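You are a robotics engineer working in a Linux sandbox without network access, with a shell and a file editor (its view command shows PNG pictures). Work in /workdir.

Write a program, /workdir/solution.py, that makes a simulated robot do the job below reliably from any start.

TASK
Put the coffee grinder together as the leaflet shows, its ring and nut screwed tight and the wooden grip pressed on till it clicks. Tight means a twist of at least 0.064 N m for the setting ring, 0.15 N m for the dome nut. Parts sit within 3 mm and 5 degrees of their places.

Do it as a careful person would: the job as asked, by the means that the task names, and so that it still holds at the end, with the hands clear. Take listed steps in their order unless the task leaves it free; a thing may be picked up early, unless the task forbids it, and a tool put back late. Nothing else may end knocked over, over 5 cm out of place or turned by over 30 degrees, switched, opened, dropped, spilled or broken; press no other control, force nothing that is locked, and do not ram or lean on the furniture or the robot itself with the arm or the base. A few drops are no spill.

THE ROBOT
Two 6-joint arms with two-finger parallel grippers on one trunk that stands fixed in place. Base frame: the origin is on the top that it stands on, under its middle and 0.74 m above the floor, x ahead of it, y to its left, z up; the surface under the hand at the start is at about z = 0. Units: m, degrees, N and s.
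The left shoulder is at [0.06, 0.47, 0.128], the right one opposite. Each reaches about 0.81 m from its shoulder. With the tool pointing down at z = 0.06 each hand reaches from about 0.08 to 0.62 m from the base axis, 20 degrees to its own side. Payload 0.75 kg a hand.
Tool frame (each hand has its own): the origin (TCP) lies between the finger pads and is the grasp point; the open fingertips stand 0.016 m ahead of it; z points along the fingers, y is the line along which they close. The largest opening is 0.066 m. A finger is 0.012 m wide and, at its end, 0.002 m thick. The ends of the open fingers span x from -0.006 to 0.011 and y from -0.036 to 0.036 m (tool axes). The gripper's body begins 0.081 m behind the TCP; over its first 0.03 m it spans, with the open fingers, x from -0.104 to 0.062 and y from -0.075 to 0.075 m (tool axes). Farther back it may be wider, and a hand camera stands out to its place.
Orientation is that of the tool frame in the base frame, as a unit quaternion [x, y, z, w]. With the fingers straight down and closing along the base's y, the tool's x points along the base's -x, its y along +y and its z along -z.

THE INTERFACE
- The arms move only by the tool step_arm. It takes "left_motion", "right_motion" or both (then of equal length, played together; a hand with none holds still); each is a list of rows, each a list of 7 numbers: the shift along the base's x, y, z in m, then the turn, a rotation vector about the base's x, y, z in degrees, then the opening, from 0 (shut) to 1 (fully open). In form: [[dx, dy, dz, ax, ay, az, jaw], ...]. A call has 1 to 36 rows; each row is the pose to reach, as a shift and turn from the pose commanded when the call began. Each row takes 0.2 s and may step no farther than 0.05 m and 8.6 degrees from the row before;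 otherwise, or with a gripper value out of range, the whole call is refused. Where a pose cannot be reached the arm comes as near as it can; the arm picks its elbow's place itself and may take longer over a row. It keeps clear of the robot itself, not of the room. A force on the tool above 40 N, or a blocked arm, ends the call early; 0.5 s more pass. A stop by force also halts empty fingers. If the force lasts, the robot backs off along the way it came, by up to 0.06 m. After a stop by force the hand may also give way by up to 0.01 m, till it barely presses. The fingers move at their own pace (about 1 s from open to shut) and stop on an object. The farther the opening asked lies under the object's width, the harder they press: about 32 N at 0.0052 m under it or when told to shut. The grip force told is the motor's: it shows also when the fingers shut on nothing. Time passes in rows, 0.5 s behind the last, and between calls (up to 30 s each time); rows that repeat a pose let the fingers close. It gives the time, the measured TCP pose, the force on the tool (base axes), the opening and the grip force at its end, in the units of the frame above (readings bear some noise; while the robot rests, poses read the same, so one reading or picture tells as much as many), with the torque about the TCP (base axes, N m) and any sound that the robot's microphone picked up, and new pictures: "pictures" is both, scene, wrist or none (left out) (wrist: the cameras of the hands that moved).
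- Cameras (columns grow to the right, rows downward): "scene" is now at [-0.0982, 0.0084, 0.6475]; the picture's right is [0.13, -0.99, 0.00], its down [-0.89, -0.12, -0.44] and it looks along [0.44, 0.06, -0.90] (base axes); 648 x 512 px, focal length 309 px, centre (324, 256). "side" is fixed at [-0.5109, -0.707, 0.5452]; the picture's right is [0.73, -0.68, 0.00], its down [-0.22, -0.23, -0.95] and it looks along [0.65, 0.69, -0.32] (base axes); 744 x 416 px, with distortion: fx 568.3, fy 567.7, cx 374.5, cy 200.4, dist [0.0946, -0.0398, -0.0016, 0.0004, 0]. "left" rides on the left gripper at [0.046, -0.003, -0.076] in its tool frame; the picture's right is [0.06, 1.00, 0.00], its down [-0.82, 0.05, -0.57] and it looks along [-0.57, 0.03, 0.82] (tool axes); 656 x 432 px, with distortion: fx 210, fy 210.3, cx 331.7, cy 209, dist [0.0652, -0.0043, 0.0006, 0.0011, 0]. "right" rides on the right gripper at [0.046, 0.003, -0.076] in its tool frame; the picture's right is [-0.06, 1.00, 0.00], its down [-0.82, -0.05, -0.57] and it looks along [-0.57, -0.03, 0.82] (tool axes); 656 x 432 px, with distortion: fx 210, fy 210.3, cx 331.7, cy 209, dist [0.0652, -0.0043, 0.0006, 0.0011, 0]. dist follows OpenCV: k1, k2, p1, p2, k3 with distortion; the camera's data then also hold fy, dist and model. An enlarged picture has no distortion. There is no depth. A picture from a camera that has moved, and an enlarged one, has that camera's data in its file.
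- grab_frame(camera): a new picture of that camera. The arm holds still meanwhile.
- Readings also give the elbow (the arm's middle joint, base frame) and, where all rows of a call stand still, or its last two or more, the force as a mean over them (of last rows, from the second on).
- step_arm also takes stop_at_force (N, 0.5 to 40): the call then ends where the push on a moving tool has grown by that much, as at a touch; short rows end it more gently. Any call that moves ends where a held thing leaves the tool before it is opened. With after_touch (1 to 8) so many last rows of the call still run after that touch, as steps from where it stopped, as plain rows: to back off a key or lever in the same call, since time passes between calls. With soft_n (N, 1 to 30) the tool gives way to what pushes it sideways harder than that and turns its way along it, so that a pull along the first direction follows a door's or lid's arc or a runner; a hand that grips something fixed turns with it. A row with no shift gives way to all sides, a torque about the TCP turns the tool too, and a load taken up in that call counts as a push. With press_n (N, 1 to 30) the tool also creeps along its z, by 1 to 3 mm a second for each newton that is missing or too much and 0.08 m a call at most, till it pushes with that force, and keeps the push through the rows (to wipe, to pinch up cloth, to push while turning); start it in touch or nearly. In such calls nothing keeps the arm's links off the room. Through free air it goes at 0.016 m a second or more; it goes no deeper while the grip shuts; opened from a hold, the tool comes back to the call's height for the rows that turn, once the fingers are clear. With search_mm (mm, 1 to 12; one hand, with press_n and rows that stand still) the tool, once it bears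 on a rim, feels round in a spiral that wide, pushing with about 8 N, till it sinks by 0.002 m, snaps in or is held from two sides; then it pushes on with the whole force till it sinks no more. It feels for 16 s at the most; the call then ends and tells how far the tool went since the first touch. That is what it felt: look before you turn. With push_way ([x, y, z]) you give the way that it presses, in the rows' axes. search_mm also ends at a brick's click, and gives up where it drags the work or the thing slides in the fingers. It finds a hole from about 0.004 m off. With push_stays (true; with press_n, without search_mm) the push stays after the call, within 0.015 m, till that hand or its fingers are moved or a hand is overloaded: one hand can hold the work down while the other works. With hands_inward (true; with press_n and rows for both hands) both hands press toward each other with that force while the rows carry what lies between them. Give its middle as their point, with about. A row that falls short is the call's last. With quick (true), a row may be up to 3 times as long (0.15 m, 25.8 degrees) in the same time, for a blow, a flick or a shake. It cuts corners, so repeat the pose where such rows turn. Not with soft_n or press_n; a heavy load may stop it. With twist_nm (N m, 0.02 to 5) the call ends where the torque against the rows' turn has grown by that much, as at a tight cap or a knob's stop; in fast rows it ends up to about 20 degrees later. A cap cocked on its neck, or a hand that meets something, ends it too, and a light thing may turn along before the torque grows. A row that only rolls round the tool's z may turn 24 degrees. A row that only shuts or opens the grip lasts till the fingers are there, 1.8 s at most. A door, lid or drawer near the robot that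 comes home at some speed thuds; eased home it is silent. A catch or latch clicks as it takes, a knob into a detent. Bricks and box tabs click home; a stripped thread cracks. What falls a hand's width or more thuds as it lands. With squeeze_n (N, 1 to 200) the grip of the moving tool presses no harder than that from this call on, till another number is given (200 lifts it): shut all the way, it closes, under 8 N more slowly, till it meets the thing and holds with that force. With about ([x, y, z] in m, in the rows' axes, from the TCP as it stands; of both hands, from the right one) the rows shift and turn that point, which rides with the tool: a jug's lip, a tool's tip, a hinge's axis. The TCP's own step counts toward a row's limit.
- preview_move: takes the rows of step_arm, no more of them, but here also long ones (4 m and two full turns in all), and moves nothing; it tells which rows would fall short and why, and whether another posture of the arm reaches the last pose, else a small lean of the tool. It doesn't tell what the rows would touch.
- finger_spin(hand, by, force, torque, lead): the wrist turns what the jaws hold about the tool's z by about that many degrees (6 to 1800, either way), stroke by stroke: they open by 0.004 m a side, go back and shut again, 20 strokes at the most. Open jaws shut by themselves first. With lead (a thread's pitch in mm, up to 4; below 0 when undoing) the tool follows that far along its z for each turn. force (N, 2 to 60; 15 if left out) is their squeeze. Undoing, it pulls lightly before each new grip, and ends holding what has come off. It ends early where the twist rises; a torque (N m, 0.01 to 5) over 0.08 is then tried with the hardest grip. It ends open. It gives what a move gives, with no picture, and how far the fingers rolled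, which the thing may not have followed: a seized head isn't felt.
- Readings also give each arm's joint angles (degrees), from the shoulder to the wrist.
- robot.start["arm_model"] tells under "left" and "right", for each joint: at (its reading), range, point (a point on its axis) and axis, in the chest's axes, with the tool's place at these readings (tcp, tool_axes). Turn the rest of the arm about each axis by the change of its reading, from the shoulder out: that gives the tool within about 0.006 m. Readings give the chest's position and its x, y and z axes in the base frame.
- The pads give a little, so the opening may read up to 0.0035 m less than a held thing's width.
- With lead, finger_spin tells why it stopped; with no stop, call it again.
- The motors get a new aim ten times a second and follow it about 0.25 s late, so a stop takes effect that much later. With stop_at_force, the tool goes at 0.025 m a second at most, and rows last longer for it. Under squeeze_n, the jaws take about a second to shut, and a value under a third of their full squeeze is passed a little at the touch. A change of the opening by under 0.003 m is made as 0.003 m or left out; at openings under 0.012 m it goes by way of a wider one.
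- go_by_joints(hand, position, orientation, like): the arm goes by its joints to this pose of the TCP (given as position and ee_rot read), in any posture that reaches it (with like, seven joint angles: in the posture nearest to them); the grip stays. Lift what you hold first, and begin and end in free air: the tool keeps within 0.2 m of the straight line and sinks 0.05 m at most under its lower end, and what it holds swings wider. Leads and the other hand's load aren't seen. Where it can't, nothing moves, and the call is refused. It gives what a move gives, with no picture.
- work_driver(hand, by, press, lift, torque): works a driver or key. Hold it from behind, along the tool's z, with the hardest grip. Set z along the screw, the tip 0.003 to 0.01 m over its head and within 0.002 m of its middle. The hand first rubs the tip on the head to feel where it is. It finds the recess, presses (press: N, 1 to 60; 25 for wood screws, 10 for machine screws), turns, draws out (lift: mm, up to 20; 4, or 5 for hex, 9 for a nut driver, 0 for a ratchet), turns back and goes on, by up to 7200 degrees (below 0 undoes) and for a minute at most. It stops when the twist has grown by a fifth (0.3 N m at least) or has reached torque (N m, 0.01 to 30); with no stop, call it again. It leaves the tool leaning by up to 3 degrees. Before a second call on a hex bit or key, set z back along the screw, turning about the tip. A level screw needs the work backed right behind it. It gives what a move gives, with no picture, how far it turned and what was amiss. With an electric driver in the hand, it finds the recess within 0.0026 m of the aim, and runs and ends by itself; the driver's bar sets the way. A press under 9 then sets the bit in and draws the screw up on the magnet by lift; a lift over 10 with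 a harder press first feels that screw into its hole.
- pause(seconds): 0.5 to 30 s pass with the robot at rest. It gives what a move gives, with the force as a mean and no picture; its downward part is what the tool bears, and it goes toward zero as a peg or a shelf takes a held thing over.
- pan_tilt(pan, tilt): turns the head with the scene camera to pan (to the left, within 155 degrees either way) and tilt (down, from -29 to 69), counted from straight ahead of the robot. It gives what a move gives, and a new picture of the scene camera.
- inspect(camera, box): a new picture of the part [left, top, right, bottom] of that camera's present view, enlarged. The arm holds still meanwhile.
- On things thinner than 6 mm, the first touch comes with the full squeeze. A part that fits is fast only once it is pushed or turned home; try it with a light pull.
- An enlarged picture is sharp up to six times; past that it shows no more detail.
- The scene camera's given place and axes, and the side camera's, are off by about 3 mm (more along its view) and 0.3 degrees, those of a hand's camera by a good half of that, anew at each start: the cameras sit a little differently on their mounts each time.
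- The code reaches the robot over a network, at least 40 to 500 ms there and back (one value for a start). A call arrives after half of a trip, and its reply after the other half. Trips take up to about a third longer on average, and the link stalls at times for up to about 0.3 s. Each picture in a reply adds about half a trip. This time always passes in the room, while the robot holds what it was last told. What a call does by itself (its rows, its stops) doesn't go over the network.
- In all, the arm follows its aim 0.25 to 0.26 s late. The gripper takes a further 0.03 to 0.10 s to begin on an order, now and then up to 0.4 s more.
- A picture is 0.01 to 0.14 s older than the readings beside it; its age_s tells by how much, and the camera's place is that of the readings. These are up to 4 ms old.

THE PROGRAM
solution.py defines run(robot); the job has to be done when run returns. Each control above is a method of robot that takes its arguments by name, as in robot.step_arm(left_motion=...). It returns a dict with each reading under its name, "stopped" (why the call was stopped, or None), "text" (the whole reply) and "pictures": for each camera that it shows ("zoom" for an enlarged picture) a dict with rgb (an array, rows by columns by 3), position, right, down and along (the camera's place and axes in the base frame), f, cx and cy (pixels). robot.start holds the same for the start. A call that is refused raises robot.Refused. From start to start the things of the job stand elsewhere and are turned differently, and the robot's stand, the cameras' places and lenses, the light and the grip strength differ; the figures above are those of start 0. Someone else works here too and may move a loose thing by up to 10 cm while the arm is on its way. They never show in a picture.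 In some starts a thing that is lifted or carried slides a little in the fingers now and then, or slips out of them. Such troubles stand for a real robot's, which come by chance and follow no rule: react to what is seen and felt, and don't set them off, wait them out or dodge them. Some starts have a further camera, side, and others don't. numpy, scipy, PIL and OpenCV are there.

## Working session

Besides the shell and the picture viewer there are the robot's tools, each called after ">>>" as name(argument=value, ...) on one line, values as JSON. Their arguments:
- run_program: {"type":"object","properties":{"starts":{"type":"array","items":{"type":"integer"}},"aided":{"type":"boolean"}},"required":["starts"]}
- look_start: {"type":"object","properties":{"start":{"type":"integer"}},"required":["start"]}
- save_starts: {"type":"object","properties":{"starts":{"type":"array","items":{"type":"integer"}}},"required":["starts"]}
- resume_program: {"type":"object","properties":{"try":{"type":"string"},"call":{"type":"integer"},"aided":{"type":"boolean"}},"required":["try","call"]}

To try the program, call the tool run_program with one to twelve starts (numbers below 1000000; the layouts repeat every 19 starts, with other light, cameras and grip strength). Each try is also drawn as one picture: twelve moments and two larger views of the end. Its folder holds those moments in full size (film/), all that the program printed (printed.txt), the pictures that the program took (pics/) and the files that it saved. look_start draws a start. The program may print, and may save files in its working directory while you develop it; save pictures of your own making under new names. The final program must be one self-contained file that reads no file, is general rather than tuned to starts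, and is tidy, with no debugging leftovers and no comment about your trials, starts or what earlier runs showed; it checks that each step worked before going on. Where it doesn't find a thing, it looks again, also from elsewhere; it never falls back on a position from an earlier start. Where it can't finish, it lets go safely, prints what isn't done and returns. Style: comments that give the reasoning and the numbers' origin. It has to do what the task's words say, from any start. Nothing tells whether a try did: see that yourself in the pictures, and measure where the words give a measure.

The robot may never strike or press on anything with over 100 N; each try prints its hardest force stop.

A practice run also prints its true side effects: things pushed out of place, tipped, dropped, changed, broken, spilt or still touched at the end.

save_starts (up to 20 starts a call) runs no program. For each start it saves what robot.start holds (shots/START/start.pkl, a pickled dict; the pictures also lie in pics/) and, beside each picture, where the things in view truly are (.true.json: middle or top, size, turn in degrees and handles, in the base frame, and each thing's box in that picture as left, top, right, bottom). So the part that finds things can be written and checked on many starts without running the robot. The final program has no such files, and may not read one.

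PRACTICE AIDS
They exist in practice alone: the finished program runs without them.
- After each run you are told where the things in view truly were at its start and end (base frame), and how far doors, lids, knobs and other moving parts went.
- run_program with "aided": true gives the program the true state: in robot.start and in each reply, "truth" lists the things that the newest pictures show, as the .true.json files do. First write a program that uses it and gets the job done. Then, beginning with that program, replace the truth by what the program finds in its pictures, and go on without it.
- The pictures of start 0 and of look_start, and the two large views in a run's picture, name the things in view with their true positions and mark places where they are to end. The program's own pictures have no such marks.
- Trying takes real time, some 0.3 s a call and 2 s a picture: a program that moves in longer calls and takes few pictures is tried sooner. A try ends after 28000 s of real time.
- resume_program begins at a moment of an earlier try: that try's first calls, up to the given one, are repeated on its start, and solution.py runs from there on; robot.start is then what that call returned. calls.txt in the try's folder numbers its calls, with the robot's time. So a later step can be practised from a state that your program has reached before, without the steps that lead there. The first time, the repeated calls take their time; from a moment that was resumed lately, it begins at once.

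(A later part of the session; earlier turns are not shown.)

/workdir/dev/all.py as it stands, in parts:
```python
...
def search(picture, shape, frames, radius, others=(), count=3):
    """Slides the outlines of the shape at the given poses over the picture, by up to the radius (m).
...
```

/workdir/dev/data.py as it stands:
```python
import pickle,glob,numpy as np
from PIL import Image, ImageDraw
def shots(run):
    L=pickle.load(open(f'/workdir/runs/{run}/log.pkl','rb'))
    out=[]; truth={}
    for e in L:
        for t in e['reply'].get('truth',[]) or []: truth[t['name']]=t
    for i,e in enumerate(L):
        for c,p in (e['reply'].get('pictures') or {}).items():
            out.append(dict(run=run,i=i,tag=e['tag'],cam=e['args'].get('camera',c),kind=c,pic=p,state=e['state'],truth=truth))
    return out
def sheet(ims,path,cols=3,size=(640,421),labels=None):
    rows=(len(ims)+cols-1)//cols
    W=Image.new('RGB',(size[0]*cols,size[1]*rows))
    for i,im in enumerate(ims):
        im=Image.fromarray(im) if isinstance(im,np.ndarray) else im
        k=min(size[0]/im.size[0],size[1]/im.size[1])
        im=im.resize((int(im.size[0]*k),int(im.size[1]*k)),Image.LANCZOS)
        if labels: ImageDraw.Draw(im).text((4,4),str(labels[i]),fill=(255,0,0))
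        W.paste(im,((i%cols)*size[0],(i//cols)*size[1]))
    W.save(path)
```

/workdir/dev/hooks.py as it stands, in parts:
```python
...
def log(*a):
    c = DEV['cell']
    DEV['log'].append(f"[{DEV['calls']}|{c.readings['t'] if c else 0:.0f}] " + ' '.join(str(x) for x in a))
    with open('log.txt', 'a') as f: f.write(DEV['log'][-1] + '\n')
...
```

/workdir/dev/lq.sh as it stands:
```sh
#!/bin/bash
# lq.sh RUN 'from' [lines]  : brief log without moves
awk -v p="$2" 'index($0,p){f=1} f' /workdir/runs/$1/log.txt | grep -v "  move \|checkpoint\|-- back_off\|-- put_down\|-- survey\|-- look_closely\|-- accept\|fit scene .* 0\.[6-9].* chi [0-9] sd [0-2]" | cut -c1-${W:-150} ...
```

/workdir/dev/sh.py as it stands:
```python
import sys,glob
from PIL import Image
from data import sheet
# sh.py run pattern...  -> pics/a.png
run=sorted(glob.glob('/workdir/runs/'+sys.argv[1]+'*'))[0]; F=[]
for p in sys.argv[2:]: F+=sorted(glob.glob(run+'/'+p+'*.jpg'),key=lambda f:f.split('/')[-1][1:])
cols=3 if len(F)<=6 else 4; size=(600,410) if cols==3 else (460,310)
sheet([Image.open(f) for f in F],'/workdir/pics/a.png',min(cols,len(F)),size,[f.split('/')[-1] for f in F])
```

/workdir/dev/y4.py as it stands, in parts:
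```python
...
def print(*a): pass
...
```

```bash
cd /workdir/dev; grep -h "=====\|TROUBLE" ../runs/033_start116/log.txt | cut -c1-100 | tr '\n' ' '; echo; echo; ./lq.sh 033_start108 '===== wooden grip on' 75 | grep -v "fit scene\|-- lower"; echo; ./lq.sh 033_start102 '===== dome nut on' 60 | grep -v "fit scene\|-- lower"
```

```text
[2|0] ===== survey [77|126] ===== prepare [77|126] ===== drawer in [80|142] TROUBLE the grinder body is not where it was [156|274] ===== ring burr in [181|313] ===== shaft in [215|371] ===== spring on [257|438] ===== hopper on [298|510] ===== setting ring on [311|546] TROUBLE the setting ring has slipped out of the fingers [348|596] TROUBLE the setting ring has slipped out of the fingers [409|686] ===== setting ring tight [459|808] ===== washer on [490|856] ===== spacer on [517|903] ===== crank on [546|958] ===== dome nut on [571|998] ===== dome nut tight [708|1302] ===== wooden grip on [739|1360] ===== wooden grip pressed [750|1385] ===== last check 

[657|1128] ===== wooden grip on
[657|1128] -- put_on wooden grip crank
[657|1128] -- close_on right hand wooden grip
[657|1128]    grasp lean -30 facing 47
[662|1148]   fit right wooden grip 0.97 chi 8 sd 1.6 d [ 0.4 -0.2 -1.9] [ 0.2  0.1 -1.1] f0662_4_r_grip.jpg
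[664|1150]   fit right wooden grip 0.97 chi 1 sd 0.3 d [-0.1 -0.  -0.3] [ 0.   0.1 -0.5] f0664_5_r_grip.jpg
[670|1158] wooden grip: believed [ 284.  -175.     0.6] yaw 3.8 lean 0.0 | true(670) [ 290. -173.    0.] yaw 72.0 tilt 0 top 0.036
[672|1160]   fit right wooden grip 0.89 chi 0 sd 1.5 d [ 0.  -0.4 -0.2] [ 0.9 -0.2  0.1] f0672_6_r_grip.jpg
[675|1167]   fit right wooden grip 0.92 chi 0 sd 1.5 d [ 0.   0.2 -0.1] [ 0.4  0.2 -1.6] f0675_7_r_grip.jpg
[676|1167]   fit right grinder body 0.86 chi 0 sd 0.4 d [ 0.  -0.1 -0.1] [0.  0.  0.1] f0676_8_r_body.jpg
[676|1167] -- see_crank right hand
[677|1167]   fit right crank 0.73 chi 2 sd 0.8 d [-0.2  0.3 -0.1] [0.9 2.2 5.4] f0677_9_r_crank.jpg
[677|1167] crank: believed [216.7 148.7 169.3] yaw -102.4 lean 3.0 | true(677) [222.7 149.  170. ] yaw -102.0 tilt 0 top 0.195
[687|1182]    lowered to 5.4
[689|1187]    lowered to 5.6
[691|1193]    lowered to 5.5
[692|1193]   fit right wooden grip 0.96 chi 0 sd 1.6 d [-0.  -0.2 -0.2] [ 0.9  0.1 -0.5] f0692_0_r_grip.jpg
[694|1194]   fit right wooden grip 0.92 chi 0 sd 1.7 d [ 0.  -0.3  0. ] [ 0.7  0.1 -0.2] f0694_1_r_grip.jpg
[695|1194]   fit right grinder body 0.93 chi 1 sd 0.6 d [ 0.   0.5 -0.1] [-0.   0.   0.1] f0695_2_r_body.jpg
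[695|1194] -- see_crank right hand
[696|1194]   fit right crank 0.82 chi 3 sd 0.8 d [-0.4  0.3  0.9] [2.8 1.9 1.1] f0696_3_r_crank.jpg
[696|1194] crank: believed [216.8 148.2 168.4] yaw -103.3 lean 3.5 | true(696) [222.4 147.8 168. ] yaw -103.0 tilt 1 top 0.195
[701|1202]    lowered to 7.3
[703|1207]    lowered to 7.8
[705|1213]    lowered to 7.4
[706|1213]   fit right wooden grip 0.96 chi 0 sd 1.8 d [ 0.  -0.2 -0. ] [ 0.3  0.3 -0.7] f0706_4_r_grip.jpg
[708|1214]   fit right wooden grip 0.92 chi 0 sd 1.9 d [ 0.  -0.2 -0. ] [ 0.5  0.1 -0.1] f0708_5_r_grip.jpg
[709|1214]   fit right grinder body 0.95 chi 0 sd 0.6 d [-0.   0.  -0.1] [0. 0. 0.] f0709_6_r_body.jpg
[709|1214] -- see_crank right hand
[710|1214]   fit right crank 0.80 chi 5 sd 0.8 d [-0.7  0.6  1.4] [2.7 2.1 1.5] f0710_7_r_crank.jpg
[710|1214] crank: believed [216.5 147.6 168. ] yaw -104.5 lean 3.5 | true(710) [222.1 146.7 168. ] yaw -104.0 tilt 1 top 0.195
[715|1222]    lowered to 7.5
[717|1228]    lowered to 7.7
[719|1233]    lowered to 8.2
[720|1233]   fit right wooden grip 0.93 chi 0 sd 2.0 d [ 0.1  0.1 -0.1] [-0.1 -0.1  0.6] f0720_8_r_grip.jpg
[722|1234]   fit right wooden grip 0.88 chi 0 sd 2.0 d [ 0.1 -0.2 -0.1] [ 0.4  0.2 -0.4] f0722_9_r_grip.jpg
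[723|1234]   fit right grinder body 0.93 chi 0 sd 0.6 d [ 0.  -0.  -0.1] [-0.  0. -0.] f0723_0_r_body.jpg
[723|1234] -- see_crank right hand
[724|1234]   fit right crank 0.82 chi 3 sd 0.8 d [-0.4  0.4  1. ] [2.5 2.1 0.9] f0724_1_r_crank.jpg
[724|1234] crank: believed [216.7 147.9 168.3] yaw -105.1 lean 3.3 | true(724) [222.1 147.7 168. ] yaw -104.0 tilt 1 top 0.195
[731|1245]    lowered to 8.2
[734|1252]    lowered to 7.7
[737|1259]    lowered to 7.7
[738|1259]   fit right wooden grip 0.92 chi 0 sd 2.0 d [ 0.2  0.1 -0.1] [0.  0.3 0.2] f0738_2_r_grip.jpg
[740|1260]   fit right wooden grip 0.93 chi 0 sd 2.0 d [ 0.1 -0.1 -0. ] [0.3 0.  0.3] f0740_3_r_grip.jpg
[741|1260]   fit right grinder body 0.92 chi 0 sd 0.6 d [ 0.1 -0.  -0. ] [ 0. -0.  0.] f0741_4_r_body.jpg
[741|1260] -- see_crank right hand
[742|1260]   fit right crank 0.81 chi 4 sd 0.8 d [-0.9  0.1  0.9] [2.2 1.8 1.3] f0742_5_r_crank.jpg
[742|1260] crank: believed [216.2 148.  168.4] yaw -106.3 lean 3.0 | true(742) [220.8 148.5 168. ] yaw -105.0 tilt 1 top 0.195
[747|1268]    lowered to 6.2
[749|1274]    lowered to 6.7
[752|1280]    lowered to 6.1
[753|1280]   fit right wooden grip 0.94 chi 0 sd 2.0 d [ 0.1 -0.1 -0.1] [ 0.2  0.3 -0.1] f0753_6_r_grip.jpg
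[754|1282] TROUBLE the wooden grip does not go down onto its seat
[761|1299] -- see_crank
[762|1299] crank: believed [217.1 147.9 169. ] yaw -106.4 lean 2.0 | true(762) [222.2 148.1 168. ] yaw -107.0 tilt 1 top 0.195
[762|1299] -- set_down right hand
[765|1315]   fit right wooden grip 0.94 chi 0 sd 1.9 d [ 0.2  0.2 -0.4] [-0.2  0.5 -0.1] f0765_0_r_grip.jpg
[769|1321]    lowered to 0.6

[459|721] ===== dome nut on
[459|721] -- put_on dome nut burr shaft
[459|721] -- close_on right hand dome nut
[459|721]    grasp lean 45 facing -241
[465|741]   fit right dome nut 0.63 chi 2 sd 1.6 d [-0.9 -0.5 -2.7] [ 0.1 -0.6  0.1] f0465_7_r_nut.jpg
[467|743]   fit right dome nut 0.27 chi 1 sd 0.3 d [-0.2  0.2  0.1] [-0.   0.4 -0.1] f0467_8_r_nut.jpg
[467|743] TROUBLE the dome nut is not where it was
[475|758] -- see_crank
[477|758] crank: believed [215.5 129.6 170.3] yaw -46.0 lean 12.8 | true(477) [218.9 125.1 150. ] yaw -46.0 tilt 13 top 0.199
[487|758]    place [83. 65. 10.] {dome nut}
[490|777]   fit right dome nut 0.66 chi 3 sd 2.8 d [0.2 0.2 1.1] [ 4.8 -1.9  0.2] f0490_1_r_nut.jpg
[495|798]    again dome nut tilt 125 0.66 -> 0.53 False
[496|798]   fit left dome nut 0.89 chi 6 sd 2.9 d [-4.7 -4.4 -2.4] [ 1.8 -0.6 -1.1] f0496_2_l_nut.jpg
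[496|798]    again dome nut tilt 175 0.61 -> 0.75 False
[497|798]   fit left dome nut 0.79 chi 0 sd 2.9 d [-1.4  0.2  0.1] [ 0.  -0.8  1.1] f0497_3_l_nut.jpg
[497|798]    again dome nut tilt 0 0.55 -> 0.67 False
[498|798]    again dome nut tilt 155 0.55 -> 0.52 False
[498|798]    accept dome nut 0.75 36 tilt 178
[499|798]   fit left dome nut 0.86 chi 6 sd 2.9 d [-4.6 -4.4 -2.5] [ 1.8 -0.2 -2. ] f0499_4_l_nut.jpg
[499|798] dome nut: believed [84.6 66.4 16.6] yaw -178.4 lean 177.6 | true(499) [87. 62.  0.] yaw 144.0 tilt 0 top 0.019
[499|798] -- turn_up dome nut
[499|798] -- close_on right hand dome nut
[499|798]    grasp lean 53 facing -233
[504|849]   fit right dome nut 0.49 chi 16 sd 1.5 d [ 1.5 -3.3 -5.2] [ 0.4 -2.6  1. ] f0504_5_r_nut.jpg
[506|851]   fit right dome nut 0.52 chi 2 sd 0.3 d [ 0.1 -0.3 -0.2] [-0.3 -1.9  0.4] f0506_6_r_nut.jpg
[512|859] dome nut: believed [85.1 62.7 14.3] yaw 177.6 lean 178.6 | true(512) [86. 62.  0.] yaw 145.0 tilt 0 top 0.019
[514|861]   fit right dome nut 0.51 chi 0 sd 1.1 d [-0.  -0.2 -0.9] [-1.5 -0.1  0.6] f0514_7_r_nut.jpg
[514|861] -- set_down right hand
[517|871]   fit right dome nut 0.47 chi 2 sd 1.0 d [0.2 0.3 1.7] [-0.6 -0.5 -0.4] f0517_8_r_nut.jpg
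[519|874]    lowered to 8.9
```

```bash
cd /workdir/dev; python3 sh.py 033_start102 f0465 f0467 f0490 f0496 f0497 f0504 f0514 f0517; cp ../pics/a.png ../pics/b.png; python3 sh.py 033_start108 f0677 f0692 f0696 f0706 f0710 f0753; ./lq.sh 033_start108 '[769|' 120 | grep -v "fit scene\|-- lower\|fit .* body\|-- see_crank" | cut -c1-125 | head -42; grep "  move" ../runs/033_start108/log.txt | awk -F'[[|]' '$2>=677 && $2<=705' | cut -c1-140
```

```text
[769|1321]    lowered to 0.6
[772|1325]   fit right wooden grip 0.96 chi 5 sd 0.7 d [-1.1  0.9 -0.4] [ 0.1 -0.1  0.2] f0772_1_r_grip.jpg
[772|1325] -- put_on wooden grip crank
[772|1325] -- close_on right hand wooden grip
[772|1325]    grasp lean 30 facing -255
[775|1334]   fit right wooden grip 0.81 chi 1 sd 1.4 d [-0.4  0.2 -1. ] [ 0.  0. -0.] f0775_2_r_grip.jpg
[777|1336]   fit right wooden grip 0.89 chi 3 sd 0.3 d [ 0.1 -0.2 -0.4] [ 0.   0.2 -0.1] f0777_3_r_grip.jpg
[785|1347] wooden grip: believed [ 120.2 -118.7    0.3] yaw 0.3 lean 0.1 | true(785) [ 126. -116.    0.] yaw 67.0 tilt 0 top 
[787|1349]   fit right wooden grip 0.76 chi 0 sd 1.4 d [ 0.  -0.3  0. ] [ 0.3 -0.7  0. ] f0787_4_r_grip.jpg
[789|1354]   fit right wooden grip 0.75 chi 0 sd 1.1 d [-0.   0.  -0.5] [ 0.1  0.2 -0. ] f0789_5_r_grip.jpg
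[791|1354]   fit right crank 0.53 chi 2 sd 0.8 d [-0.2 -0.6 -0.8] [-1.1 -1.1 -0.1] f0791_7_r_crank.jpg
[791|1354] crank: believed [217.2 148.1 168.9] yaw -107.4 lean 1.3 | true(791) [222.2 148.1 168. ] yaw -107.0 tilt 1 top 0.19
[801|1369]    lowered to 4.3
[802|1369]   fit right wooden grip 0.75 chi 3 sd 1.1 d [-0.  -0.7 -2.1] [ 4.3  0.3 -0.2] f0802_8_r_grip.jpg
[804|1371]   fit right wooden grip 0.73 chi 0 sd 1.1 d [-0.  -0.1  0.2] [ 0.3  0.2 -0.1] f0804_9_r_grip.jpg
[806|1371]   fit right crank 0.69 chi 1 sd 0.9 d [-0.1 -0.4 -0.5] [ 0.9 -0.6 -0.1] f0806_1_r_crank.jpg
[806|1371] crank: believed [217.4 148.5 168.9] yaw -108.0 lean 0.9 | true(806) [222.9 149.8 170. ] yaw -108.0 tilt 0 top 0.19
[811|1379]    lowered to 2.7
[812|1379]   fit right wooden grip 0.71 chi 4 sd 1.1 d [-0.  -0.7 -2.2] [ 4.8 -1.9  0.5] f0812_2_r_grip.jpg
[812|1379] wooden grip: believed [190.9  67.1 180.8] yaw -16.7 lean 4.4 | true(812) [197.  71. 178.] yaw 51.0 tilt 5 top 0.21
[815|1383]   fit right wooden grip 0.93 chi 5 sd 1.0 d [ 0.5 -0.1 -2.2] [ 0.5 -0.4 -0.3] f0815_3_r_grip.jpg
[815|1383] wooden grip: believed [190.6  65.8 179.5] yaw -0.3 lean 0.7 | true(815) [196.  68. 179.] yaw 49.0 tilt 0 top 0.215
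[815|1383] ===== wooden grip pressed
[818|1393]   fit right crank 0.64 chi 1 sd 1.1 d [ 0.1 -0.  -0.7] [0.1 0.3 0.2] f0818_4_r_crank.jpg
[818|1393] crank: believed [216.9 148.5 169.3] yaw -107.9 lean 0.5 | true(818) [221.9 148.8 169. ] yaw -108.0 tilt 0 top 0.19
[830|1411]   fit right crank 0.51 chi 5 sd 1.0 d [ 0.  -0.7 -0.1] [-16.1   2.5  -1.2] f0830_5_r_crank.jpg
[830|1411] crank: believed [216.8 149.1 169.2] yaw -124.2 lean 1.5 | true(830) [220.4 148.7 168. ] yaw -124.0 tilt 1 top 0.19
[838|1427] crank: believed [216.6 148.6 168.8] yaw -123.8 lean 2.6 | true(838) [220.4 148.7 168. ] yaw -124.0 tilt 1 top 0.19
[842|1444]   fit right crank 0.64 chi 0 sd 1.0 d [ 0.2 -0.3 -0.3] [-0.5  0.9 -0.5] f0842_9_r_crank.jpg
[842|1444] crank: believed [216.8 148.8 169.3] yaw -124.4 lean 1.1 | true(842) [220.4 148.7 168. ] yaw -124.0 tilt 1 top 0.19
[847|1456]   >> step_arm None heard: snap
[851|1461]   fit right crank 0.68 chi 3 sd 1.0 d [ 0.2 -0.5 -0.2] [-11.7   0.9   0.3] f0851_0_r_crank.jpg
[851|1461] crank: believed [216.7 148.9 169.3] yaw -136.1 lean 0.4 | true(851) [221.1 150.1 169. ] yaw -136.0 tilt 1 top 0.19
[851|1461] wooden grip: believed [155.4  89.9 176.8] yaw -0.0 lean 0.0 | true(851) [160.  91. 178.] yaw 96.0 tilt 1 top 0.214
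[851|1461] ===== last check
[854|1477] -- spin left hand dome nut
[858|1483]   fit left dome nut 0.62 chi 4 sd 0.6 d [ 0.  -0.9 -0.7] [-0.1  0.   0. ] f0858_2_l_nut.jpg
[868|1505] crank: believed [217.3 150.4 170.2] yaw 100.1 lean 0.4 | true(868) [223.3 151.7 168. ] yaw 100.0 tilt 1 top 0.195
[872|1505] wooden grip: believed [202.2 234.  179.1] yaw -0.1 lean 1.0 | true(872) [209. 236. 177.] yaw -28.0 tilt 1 top 0.21
[678|1170]   move r n=3 at [199.1  62.8 216.9] miss [ 0.7 -2.1 -0.5] [-1.2 -0.3 -0.1] F [-3.2, -7.9, -4.3] w 29.1
[679|1171]   move r n=1 at [196.5  64.5 215.3] miss [-1.8 -0.5 -2.1] [-0.6 -0.1  0.5] F [2.8, 7.9, 3.4] w 29.1
[680|1172]   move r n=1 at [196.8  64.9 214.1] miss [-1.5 -0.1 -3.4] [-0.5  0.1  0.2] F [-1.6, -1.6, -2.6] w 29.1
[681|1174]   move r n=1 at [196.7  64.2 216.1] miss [-1.6 -0.8 -1.4] [-0.6  0.   0.4] F [-2.1, -5.5, -3.3] w 29.1
[682|1175]   move r n=1 at [197.2  65.1 216.6] miss [-1.1  0.1 -0.9] [-0.3 -0.   0.3] F [0.9, 4.0, 1.2] w 29.1
[683|1176]   move r n=1 at [197.8  65.2 209.4] miss [-0.6  0.2 -2.2] [-0.2  0.   0.4] F [0.1, 1.3, -0.7] w 29.1
[684|1178]   move r n=1 at [198.2  64.5 203.7] miss [-0.1 -0.4 -2.8] [-0.5  0.1  0.1] F [-1.3, -0.6, -1.8] w 29.1
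[685|1179]   move r n=1 at [198.   65.8 201. ] miss [-0.4  0.8 -0.6] [-0.2  0.1  0. ] F [0.3, 1.0, 1.2] w 29.1
[686|1180]   move r n=1 at [197.9  64.7 200.5] miss [-0.4 -0.4  3.8] [ 0.3 -0.   0.3] F [0.8, 1.7, 2.2] w 29.1
[687|1182]   move r n=2 at [198.5  65.3 200.2] miss [0.1 0.1 6.3] [ 0.6 -0.2  0.1] F [-1.2, -1.3, 5.9] w 29.1
[688|1186]   move r n=13 at [198.7  63.6 200. ] miss [-1.2 -1.4  2.8] [-0.2  0.1  0.4] F [-0.4, -2.9, 1.7] w 29.1
[689|1187]   move r n=1 at [197.4  64.8 200.3] miss [-1.  -0.4  5.3] [ 0.4 -0.2 -0.2] F [-1.9, -2.1, -1.1] w 29.1
[690|1191]   move r n=13 at [199.5  64.1 200.2] miss [-1.4 -1.   2.9] [-0.1  0.2  0.3] F [0.7, 1.5, 4.9] w 29.1
[691|1193]   move r n=1 at [199.4  64.1 200.2] miss [ 0.9 -1.   4.9] [ 0.3 -0.6  0.1] F [0.6, 3.2, 4.2] w 29.1
[693|1194]   move r n=2 at [198.6  63.  204.4] miss [ 0.2 -1.9 -1.6] [-0.8  0.1  0.1] F [-0.5, 1.1, -0.4] w 29.1
[697|1196]   move r n=1 at [197.7  63.7 202. ] miss [ 0.3 -1.  -1.6] [-0.4 -0.2 -0.2] F [-1.5, -2.3, -2.8] w 29.1
[698|1198]   move r n=1 at [197.   64.1 204.3] miss [-0.3 -0.6  0.7] [-0.2  0.1  0.1] F [3.0, 6.2, 3.3] w 29.1
[699|1199]   move r n=1 at [197.4  64.2 202.8] miss [ 0.  -0.5 -0.8] [-0.3 -0.  -0. ] F [2.0, 5.2, 2.6] w 29.1
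[700|1201]   move r n=1 at [196.8  64.8 200.2] miss [-0.5  0.1  2.3] [0.2 0.  0.2] F [0.7, 1.6, 2.8] w 29.1
[701|1202]   move r n=2 at [197.   64.3 199.3] miss [-0.4 -0.5  6.3] [ 0.5 -0.3  0.1] F [1.8, 1.8, 7.0] w 29.1
[702|1206]   move r n=13 at [197.1  62.3 199.1] miss [-1.7 -2.3  3. ] [-0.4  0.3  0.6] F [0.7, 0.7, 4.6] w 29.1
[703|1207]   move r n=1 at [197.1  63.7 199.8] miss [-0.3 -1.1  5.5] [ 0.5 -0.3 -0.1] F [1.2, 3.3, 4.1] w 29.1
[704|1211]   move r n=13 at [198.7  62.3 199.1] miss [-1.2 -2.3  2.5] [-0.4  0.2  0.2] F [-2.3, -3.3, 1.2] w 29.1
[705|1213]   move r n=1 at [197.7  63.7 199.5] miss [ 0.3 -1.1  5.2] [ 0.5 -0.4  0.2] F [3.9, 4.7, 9.3] w 29.1
```

View /workdir/pics/b.png

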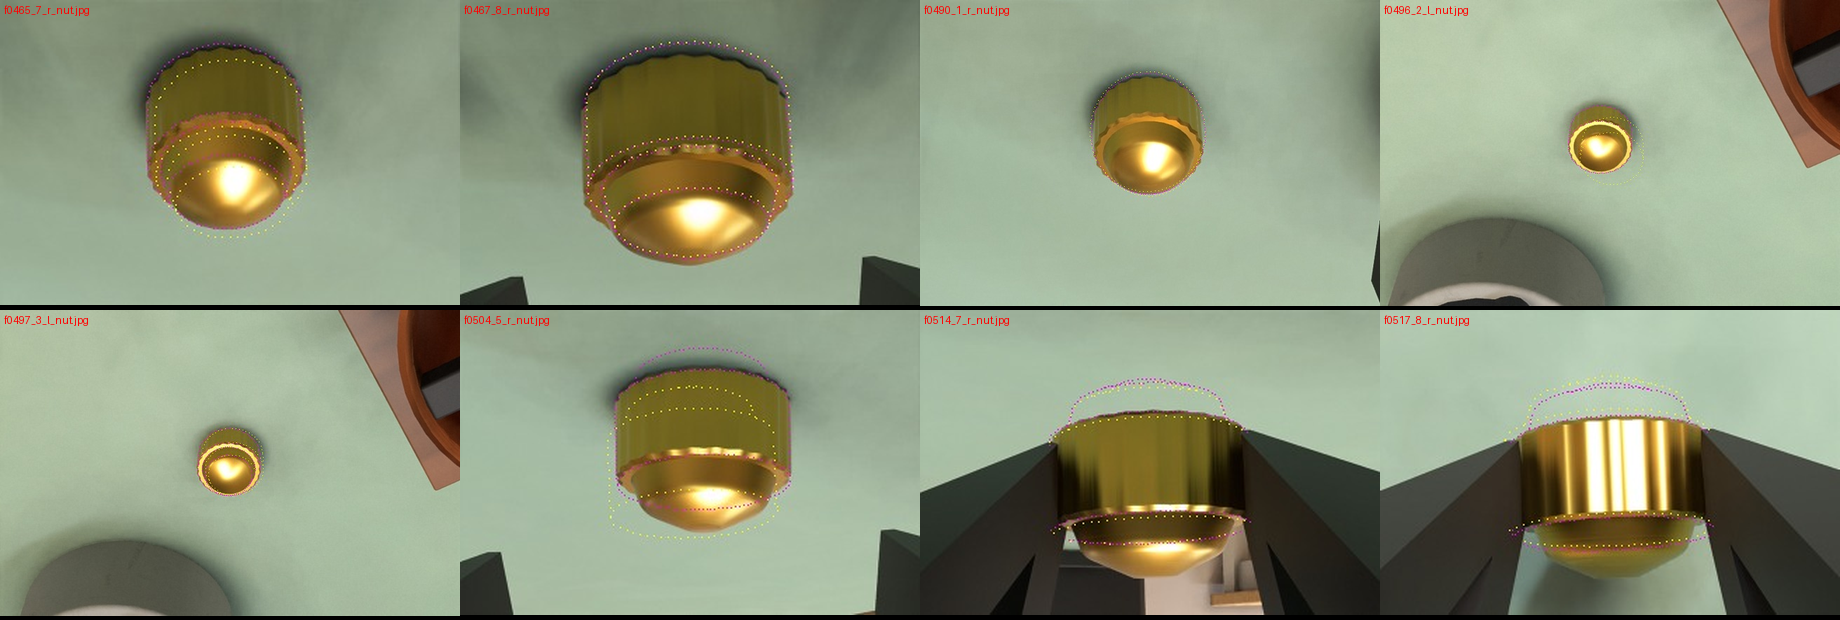

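View /workdir/pics/a.png

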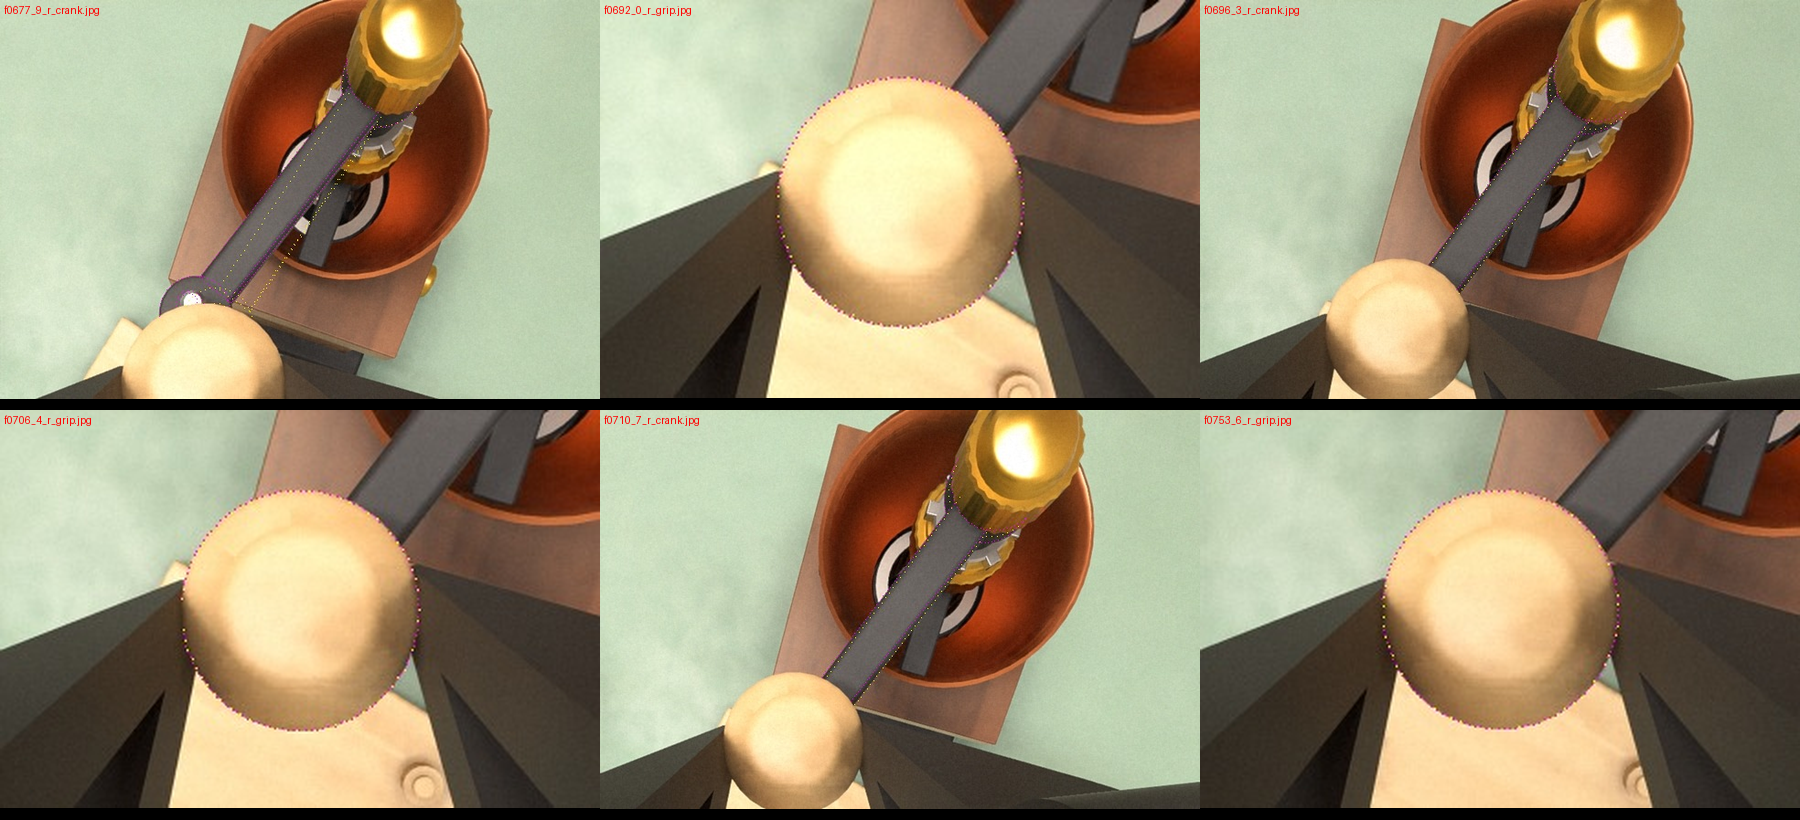

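```bash
cd /workdir/dev; for r in ../runs/03[13]_start*; do echo -n "$(basename $r): "; awk '/===== wooden grip pressed/{f=1} /===== last/{f=0} f' $r/log.txt | grep "crank: believed\|snap\|TROUB" | sed 's/.*true(.*yaw \(\S*\) tilt.*/\1/; s/.*heard: //; s/.*TROUBLE.*/T/' | tr '\n' ' '; echo; done | awk 'NF>1' | paste - - - | column -t -s$'\t' | cut -c1-200; grep "  move" ../runs/033_start108/log.txt | awk -F'[[|]' '$2>=816 && $2<=851' | cut -c1-140; python3 sh.py 033_start108 f0818 f0830 f0842
```

```text
[817|1393]   move r n=39 at [189.9  30.7 206.5] miss [ 1.4  8.2 12.5] [ 3.6 -0.8  0.3] F [0.6, 1.1, -1.0] w 66.0
[819|1396]   move r n=5 at [190.   77.9 206.2] miss [-0.8  6.  14.2] [ 3.5 -0.4  0.5] F [-0.3, 0.0, 0.0] w 66.0
[820|1397]   move r n=1 at [190.9  76.7 203.1] miss [ 0.1  4.9 11.2] [ 2.9 -0.4  0.1] F [0.6, 1.8, 0.7] w 66.0
[821|1398]   move r n=1 at [190.   75.3 197.5] miss [-0.8  3.6  5.9] [ 2.  -0.3  0.4] F [0.2, 0.7, 0.2] w 66.0
[822|1400]   move r n=1 at [189.8  73.6 194.4] miss [-1.   2.   2.9] [1.5 0.1 0.5] F [-0.6, -0.4, -3.0] w 66.0
[823|1401]   move r n=1 at [189.4  73.2 194.7] miss [-1.4  1.6  3.3] [ 1.3 -0.1  0.5] F [-0.4, -1.8, -1.4] w 66.0
[824|1402]   move r n=1 at [189.5  72.8 195.1] miss [-1.3  1.2  3.7] [1.2 0.  0.4] F [-1.5, -2.5, -1.3] w 66.0
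[825|1404]   move r n=1 at [189.2  71.9 194.5] miss [-1.6  0.3  3.1] [ 1.  -0.2  0.5] F [-1.5, -2.0, -0.8] w 66.0
[829|1411]   move r n=5 at [183.8  23.9 201.1] miss [-3.2  0.7  4.4] [ 1.6 -0.2  0.7] F [-0.5, -1.7, -2.9] w 66.0
[833|1426]   move r n=42 at [ 211.2 -689.4  302. ] miss [-10.3  -4.6   4.1] [-3.1 -0.4 -3.1] F [-0.9, 0.4, -1.5] w 66.0
[841|1444]   move r n=45 at [162.2  35.9 198. ] miss [-2.9  3.4  8.2] [ 2.5 -0.3  0.4] F [-0.2, -1.4, -2.1] w 66.0
[843|1447]   move r n=5 at [170.3  85.5 201.7] miss [ 1.6  2.9 10.7] [ 2.1  0.1 -0.1] F [1.3, 3.1, 0.4] w 66.0
[844|1448]   move r n=1 at [167.7  83.3 194.5] miss [-0.9  0.8  3.8] [ 0.9 -0.1  0.2] F [-0.5, -1.4, 0.3] w 66.0
[845|1449]   move r n=1 at [166.5  83.1 192. ] miss [-2.1  0.6  1.4] [ 0.6 -0.1  0.2] F [-0.9, -0.7, -0.8] w 66.0
[846|1451]   move r n=1 at [167.6  83.  191.2] miss [-1.   0.6  0.7] [ 0.3 -0.1  0.2] F [1.0, -0.9, -1.6] w 66.0
[850|1461]   move r n=5 at [161.8  33.9 190.4] miss [-2.7  0.8 -0.9] [0.5 0.2 0.4] F [0.9, 0.4, -2.3] w 65.5bash: column: command not found
```

View /workdir/pics/a.png

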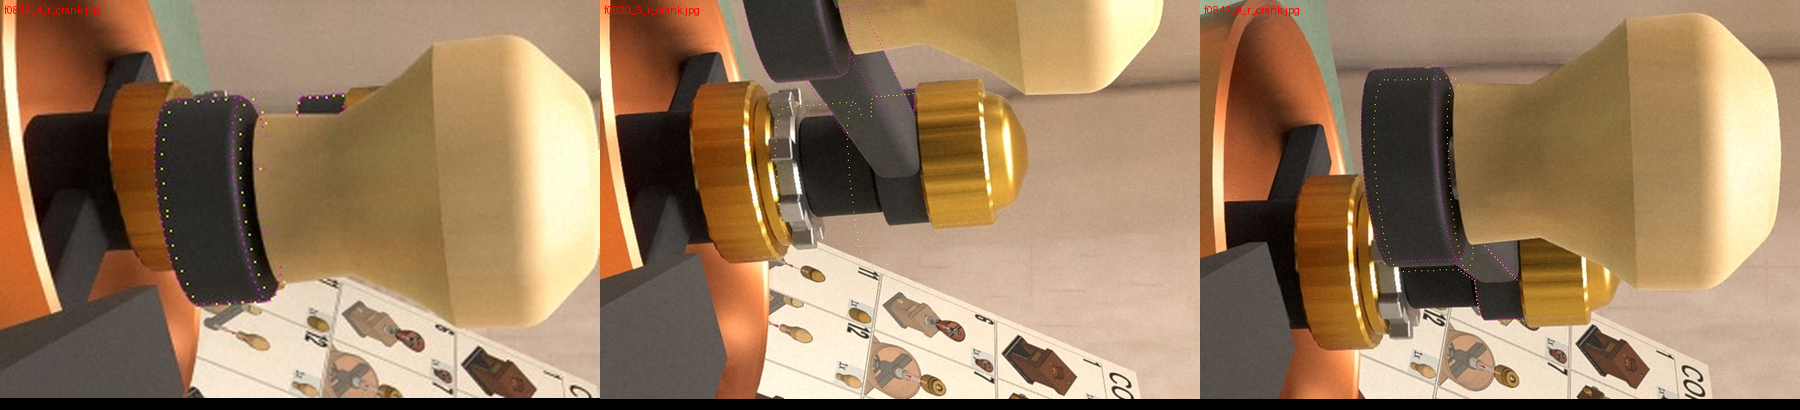

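```bash
cd /workdir/dev; python3 - <<'E'
import glob,re
for run in sorted(glob.glob('/workdir/runs/03[13]_start*')):
    T=open(run+'/log.txt').read()
    if '===== wooden grip pressed' not in T: continue
    P=T.split('===== wooden grip pressed')[1].split('===== last')[0].split('\n'); s=[]
    for l in P:
        m=re.search(r'crank: believed.*true.*yaw (\S+) tilt',l)
        if m: s.append('Y'+m[1][:-2])
        m=re.search(r'move . n=(\d+) .*miss \[ *(\S+) +(\S+) +(\S+) *\] \[',l)
        if m and (int(m[1])>1) and len(s)<4: s.append('z%.0f'%float(m[4]))
        if 'snap' in l: s.append('snap')
    H=T.split('===== dome nut tight')[1].split('-- screw_down')[0].split('\n'); h=[]
    for l in H:
        m=re.search(r'move . n=(\d+) .*miss \[ *(\S+) +(\S+) +(\S+) *\] \[',l)
        if m: h.append('%.0f'%float(m[4]))
    print(run[-12:],' '.join(s),'| hold',' '.join(h))
E
```

```text
031_start105 z-3 Y-49 z0 snap Y-49 | hold 1 0 0 -0
/031_start87 z-2 Y-44 z-1 snap Y-44 | hold -2 3 2 -3 -4
/031_start88 z0 z-3 Y-54 z-2 snap Y-54 | hold 2 -4 1 -6 -3
/031_start90 z6 z-2 Y-43 z-2 snap Y-42 | hold 1 1 1 -2 -3
/031_start91 z2 z-1 Y-79 z0 snap Y-79 | hold 2 -2 -0 -4 -2
/031_start93 z0 z-3 Y-63 z1 snap Y-63 | hold 3 -3 -0 2 -3
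/031_start94 z7 Y-77 z5 snap Y-77 | hold 2 0 -4 -3
/031_start95 z1 z4 Y-88 z-2 snap Y-88 | hold 3 -2 -1 -4 -3
/031_start96 z1 z-5 Y-55 z3 snap Y-55 | hold 2 -3 2 -2 -1 -5 -5
/031_start99 z4 Y-77 z1 snap Y-77 | hold 2 -0 -2 -2 -1 -2 -1
033_start100 z3 z-2 Y-68 z-2 snap Y-68 | hold 2 2 -3 -2 -2 -0 -3 -2
033_start101 z-0 Y-41 z1 snap Y-41 | hold -1 -0 -4 -4
033_start102 z-0 Y-45 z2 snap Y-45 | hold 1 -1 -0 -4 -7
033_start103 z2 z0 Y-83 z-2 snap Y-83 | hold -0 -0 -3 -0
033_start106 z7 Y-80 z6 snap Y-80 | hold -1 -1 -2 -1
033_start108 z12 Y-108 z14 z4 Y-124 Y-124 Y-124 snap Y-136 | hold 3 -2 -3 -1 -4 -4
033_start109 z4 z-1 Y-40 z-2 snap Y-40 | hold 2 0 -3 -3 -1 -2 -0
033_start111 z2 z2 Y77 z-3 snap Y76 | hold 5 0 -5 -2 -1 -2 -2
033_start112 z3 z0 Y-76 z-1 snap Y-76 | hold 1 2 -0 -1 -1
033_start116 z4 Y-67 z3 snap Y-67 | hold 0 -2 -2 -2 -0 -2 -3
033_start117 z0 z-3 Y-54 z-2 snap Y-54 | hold -1 -0 0 -2
```

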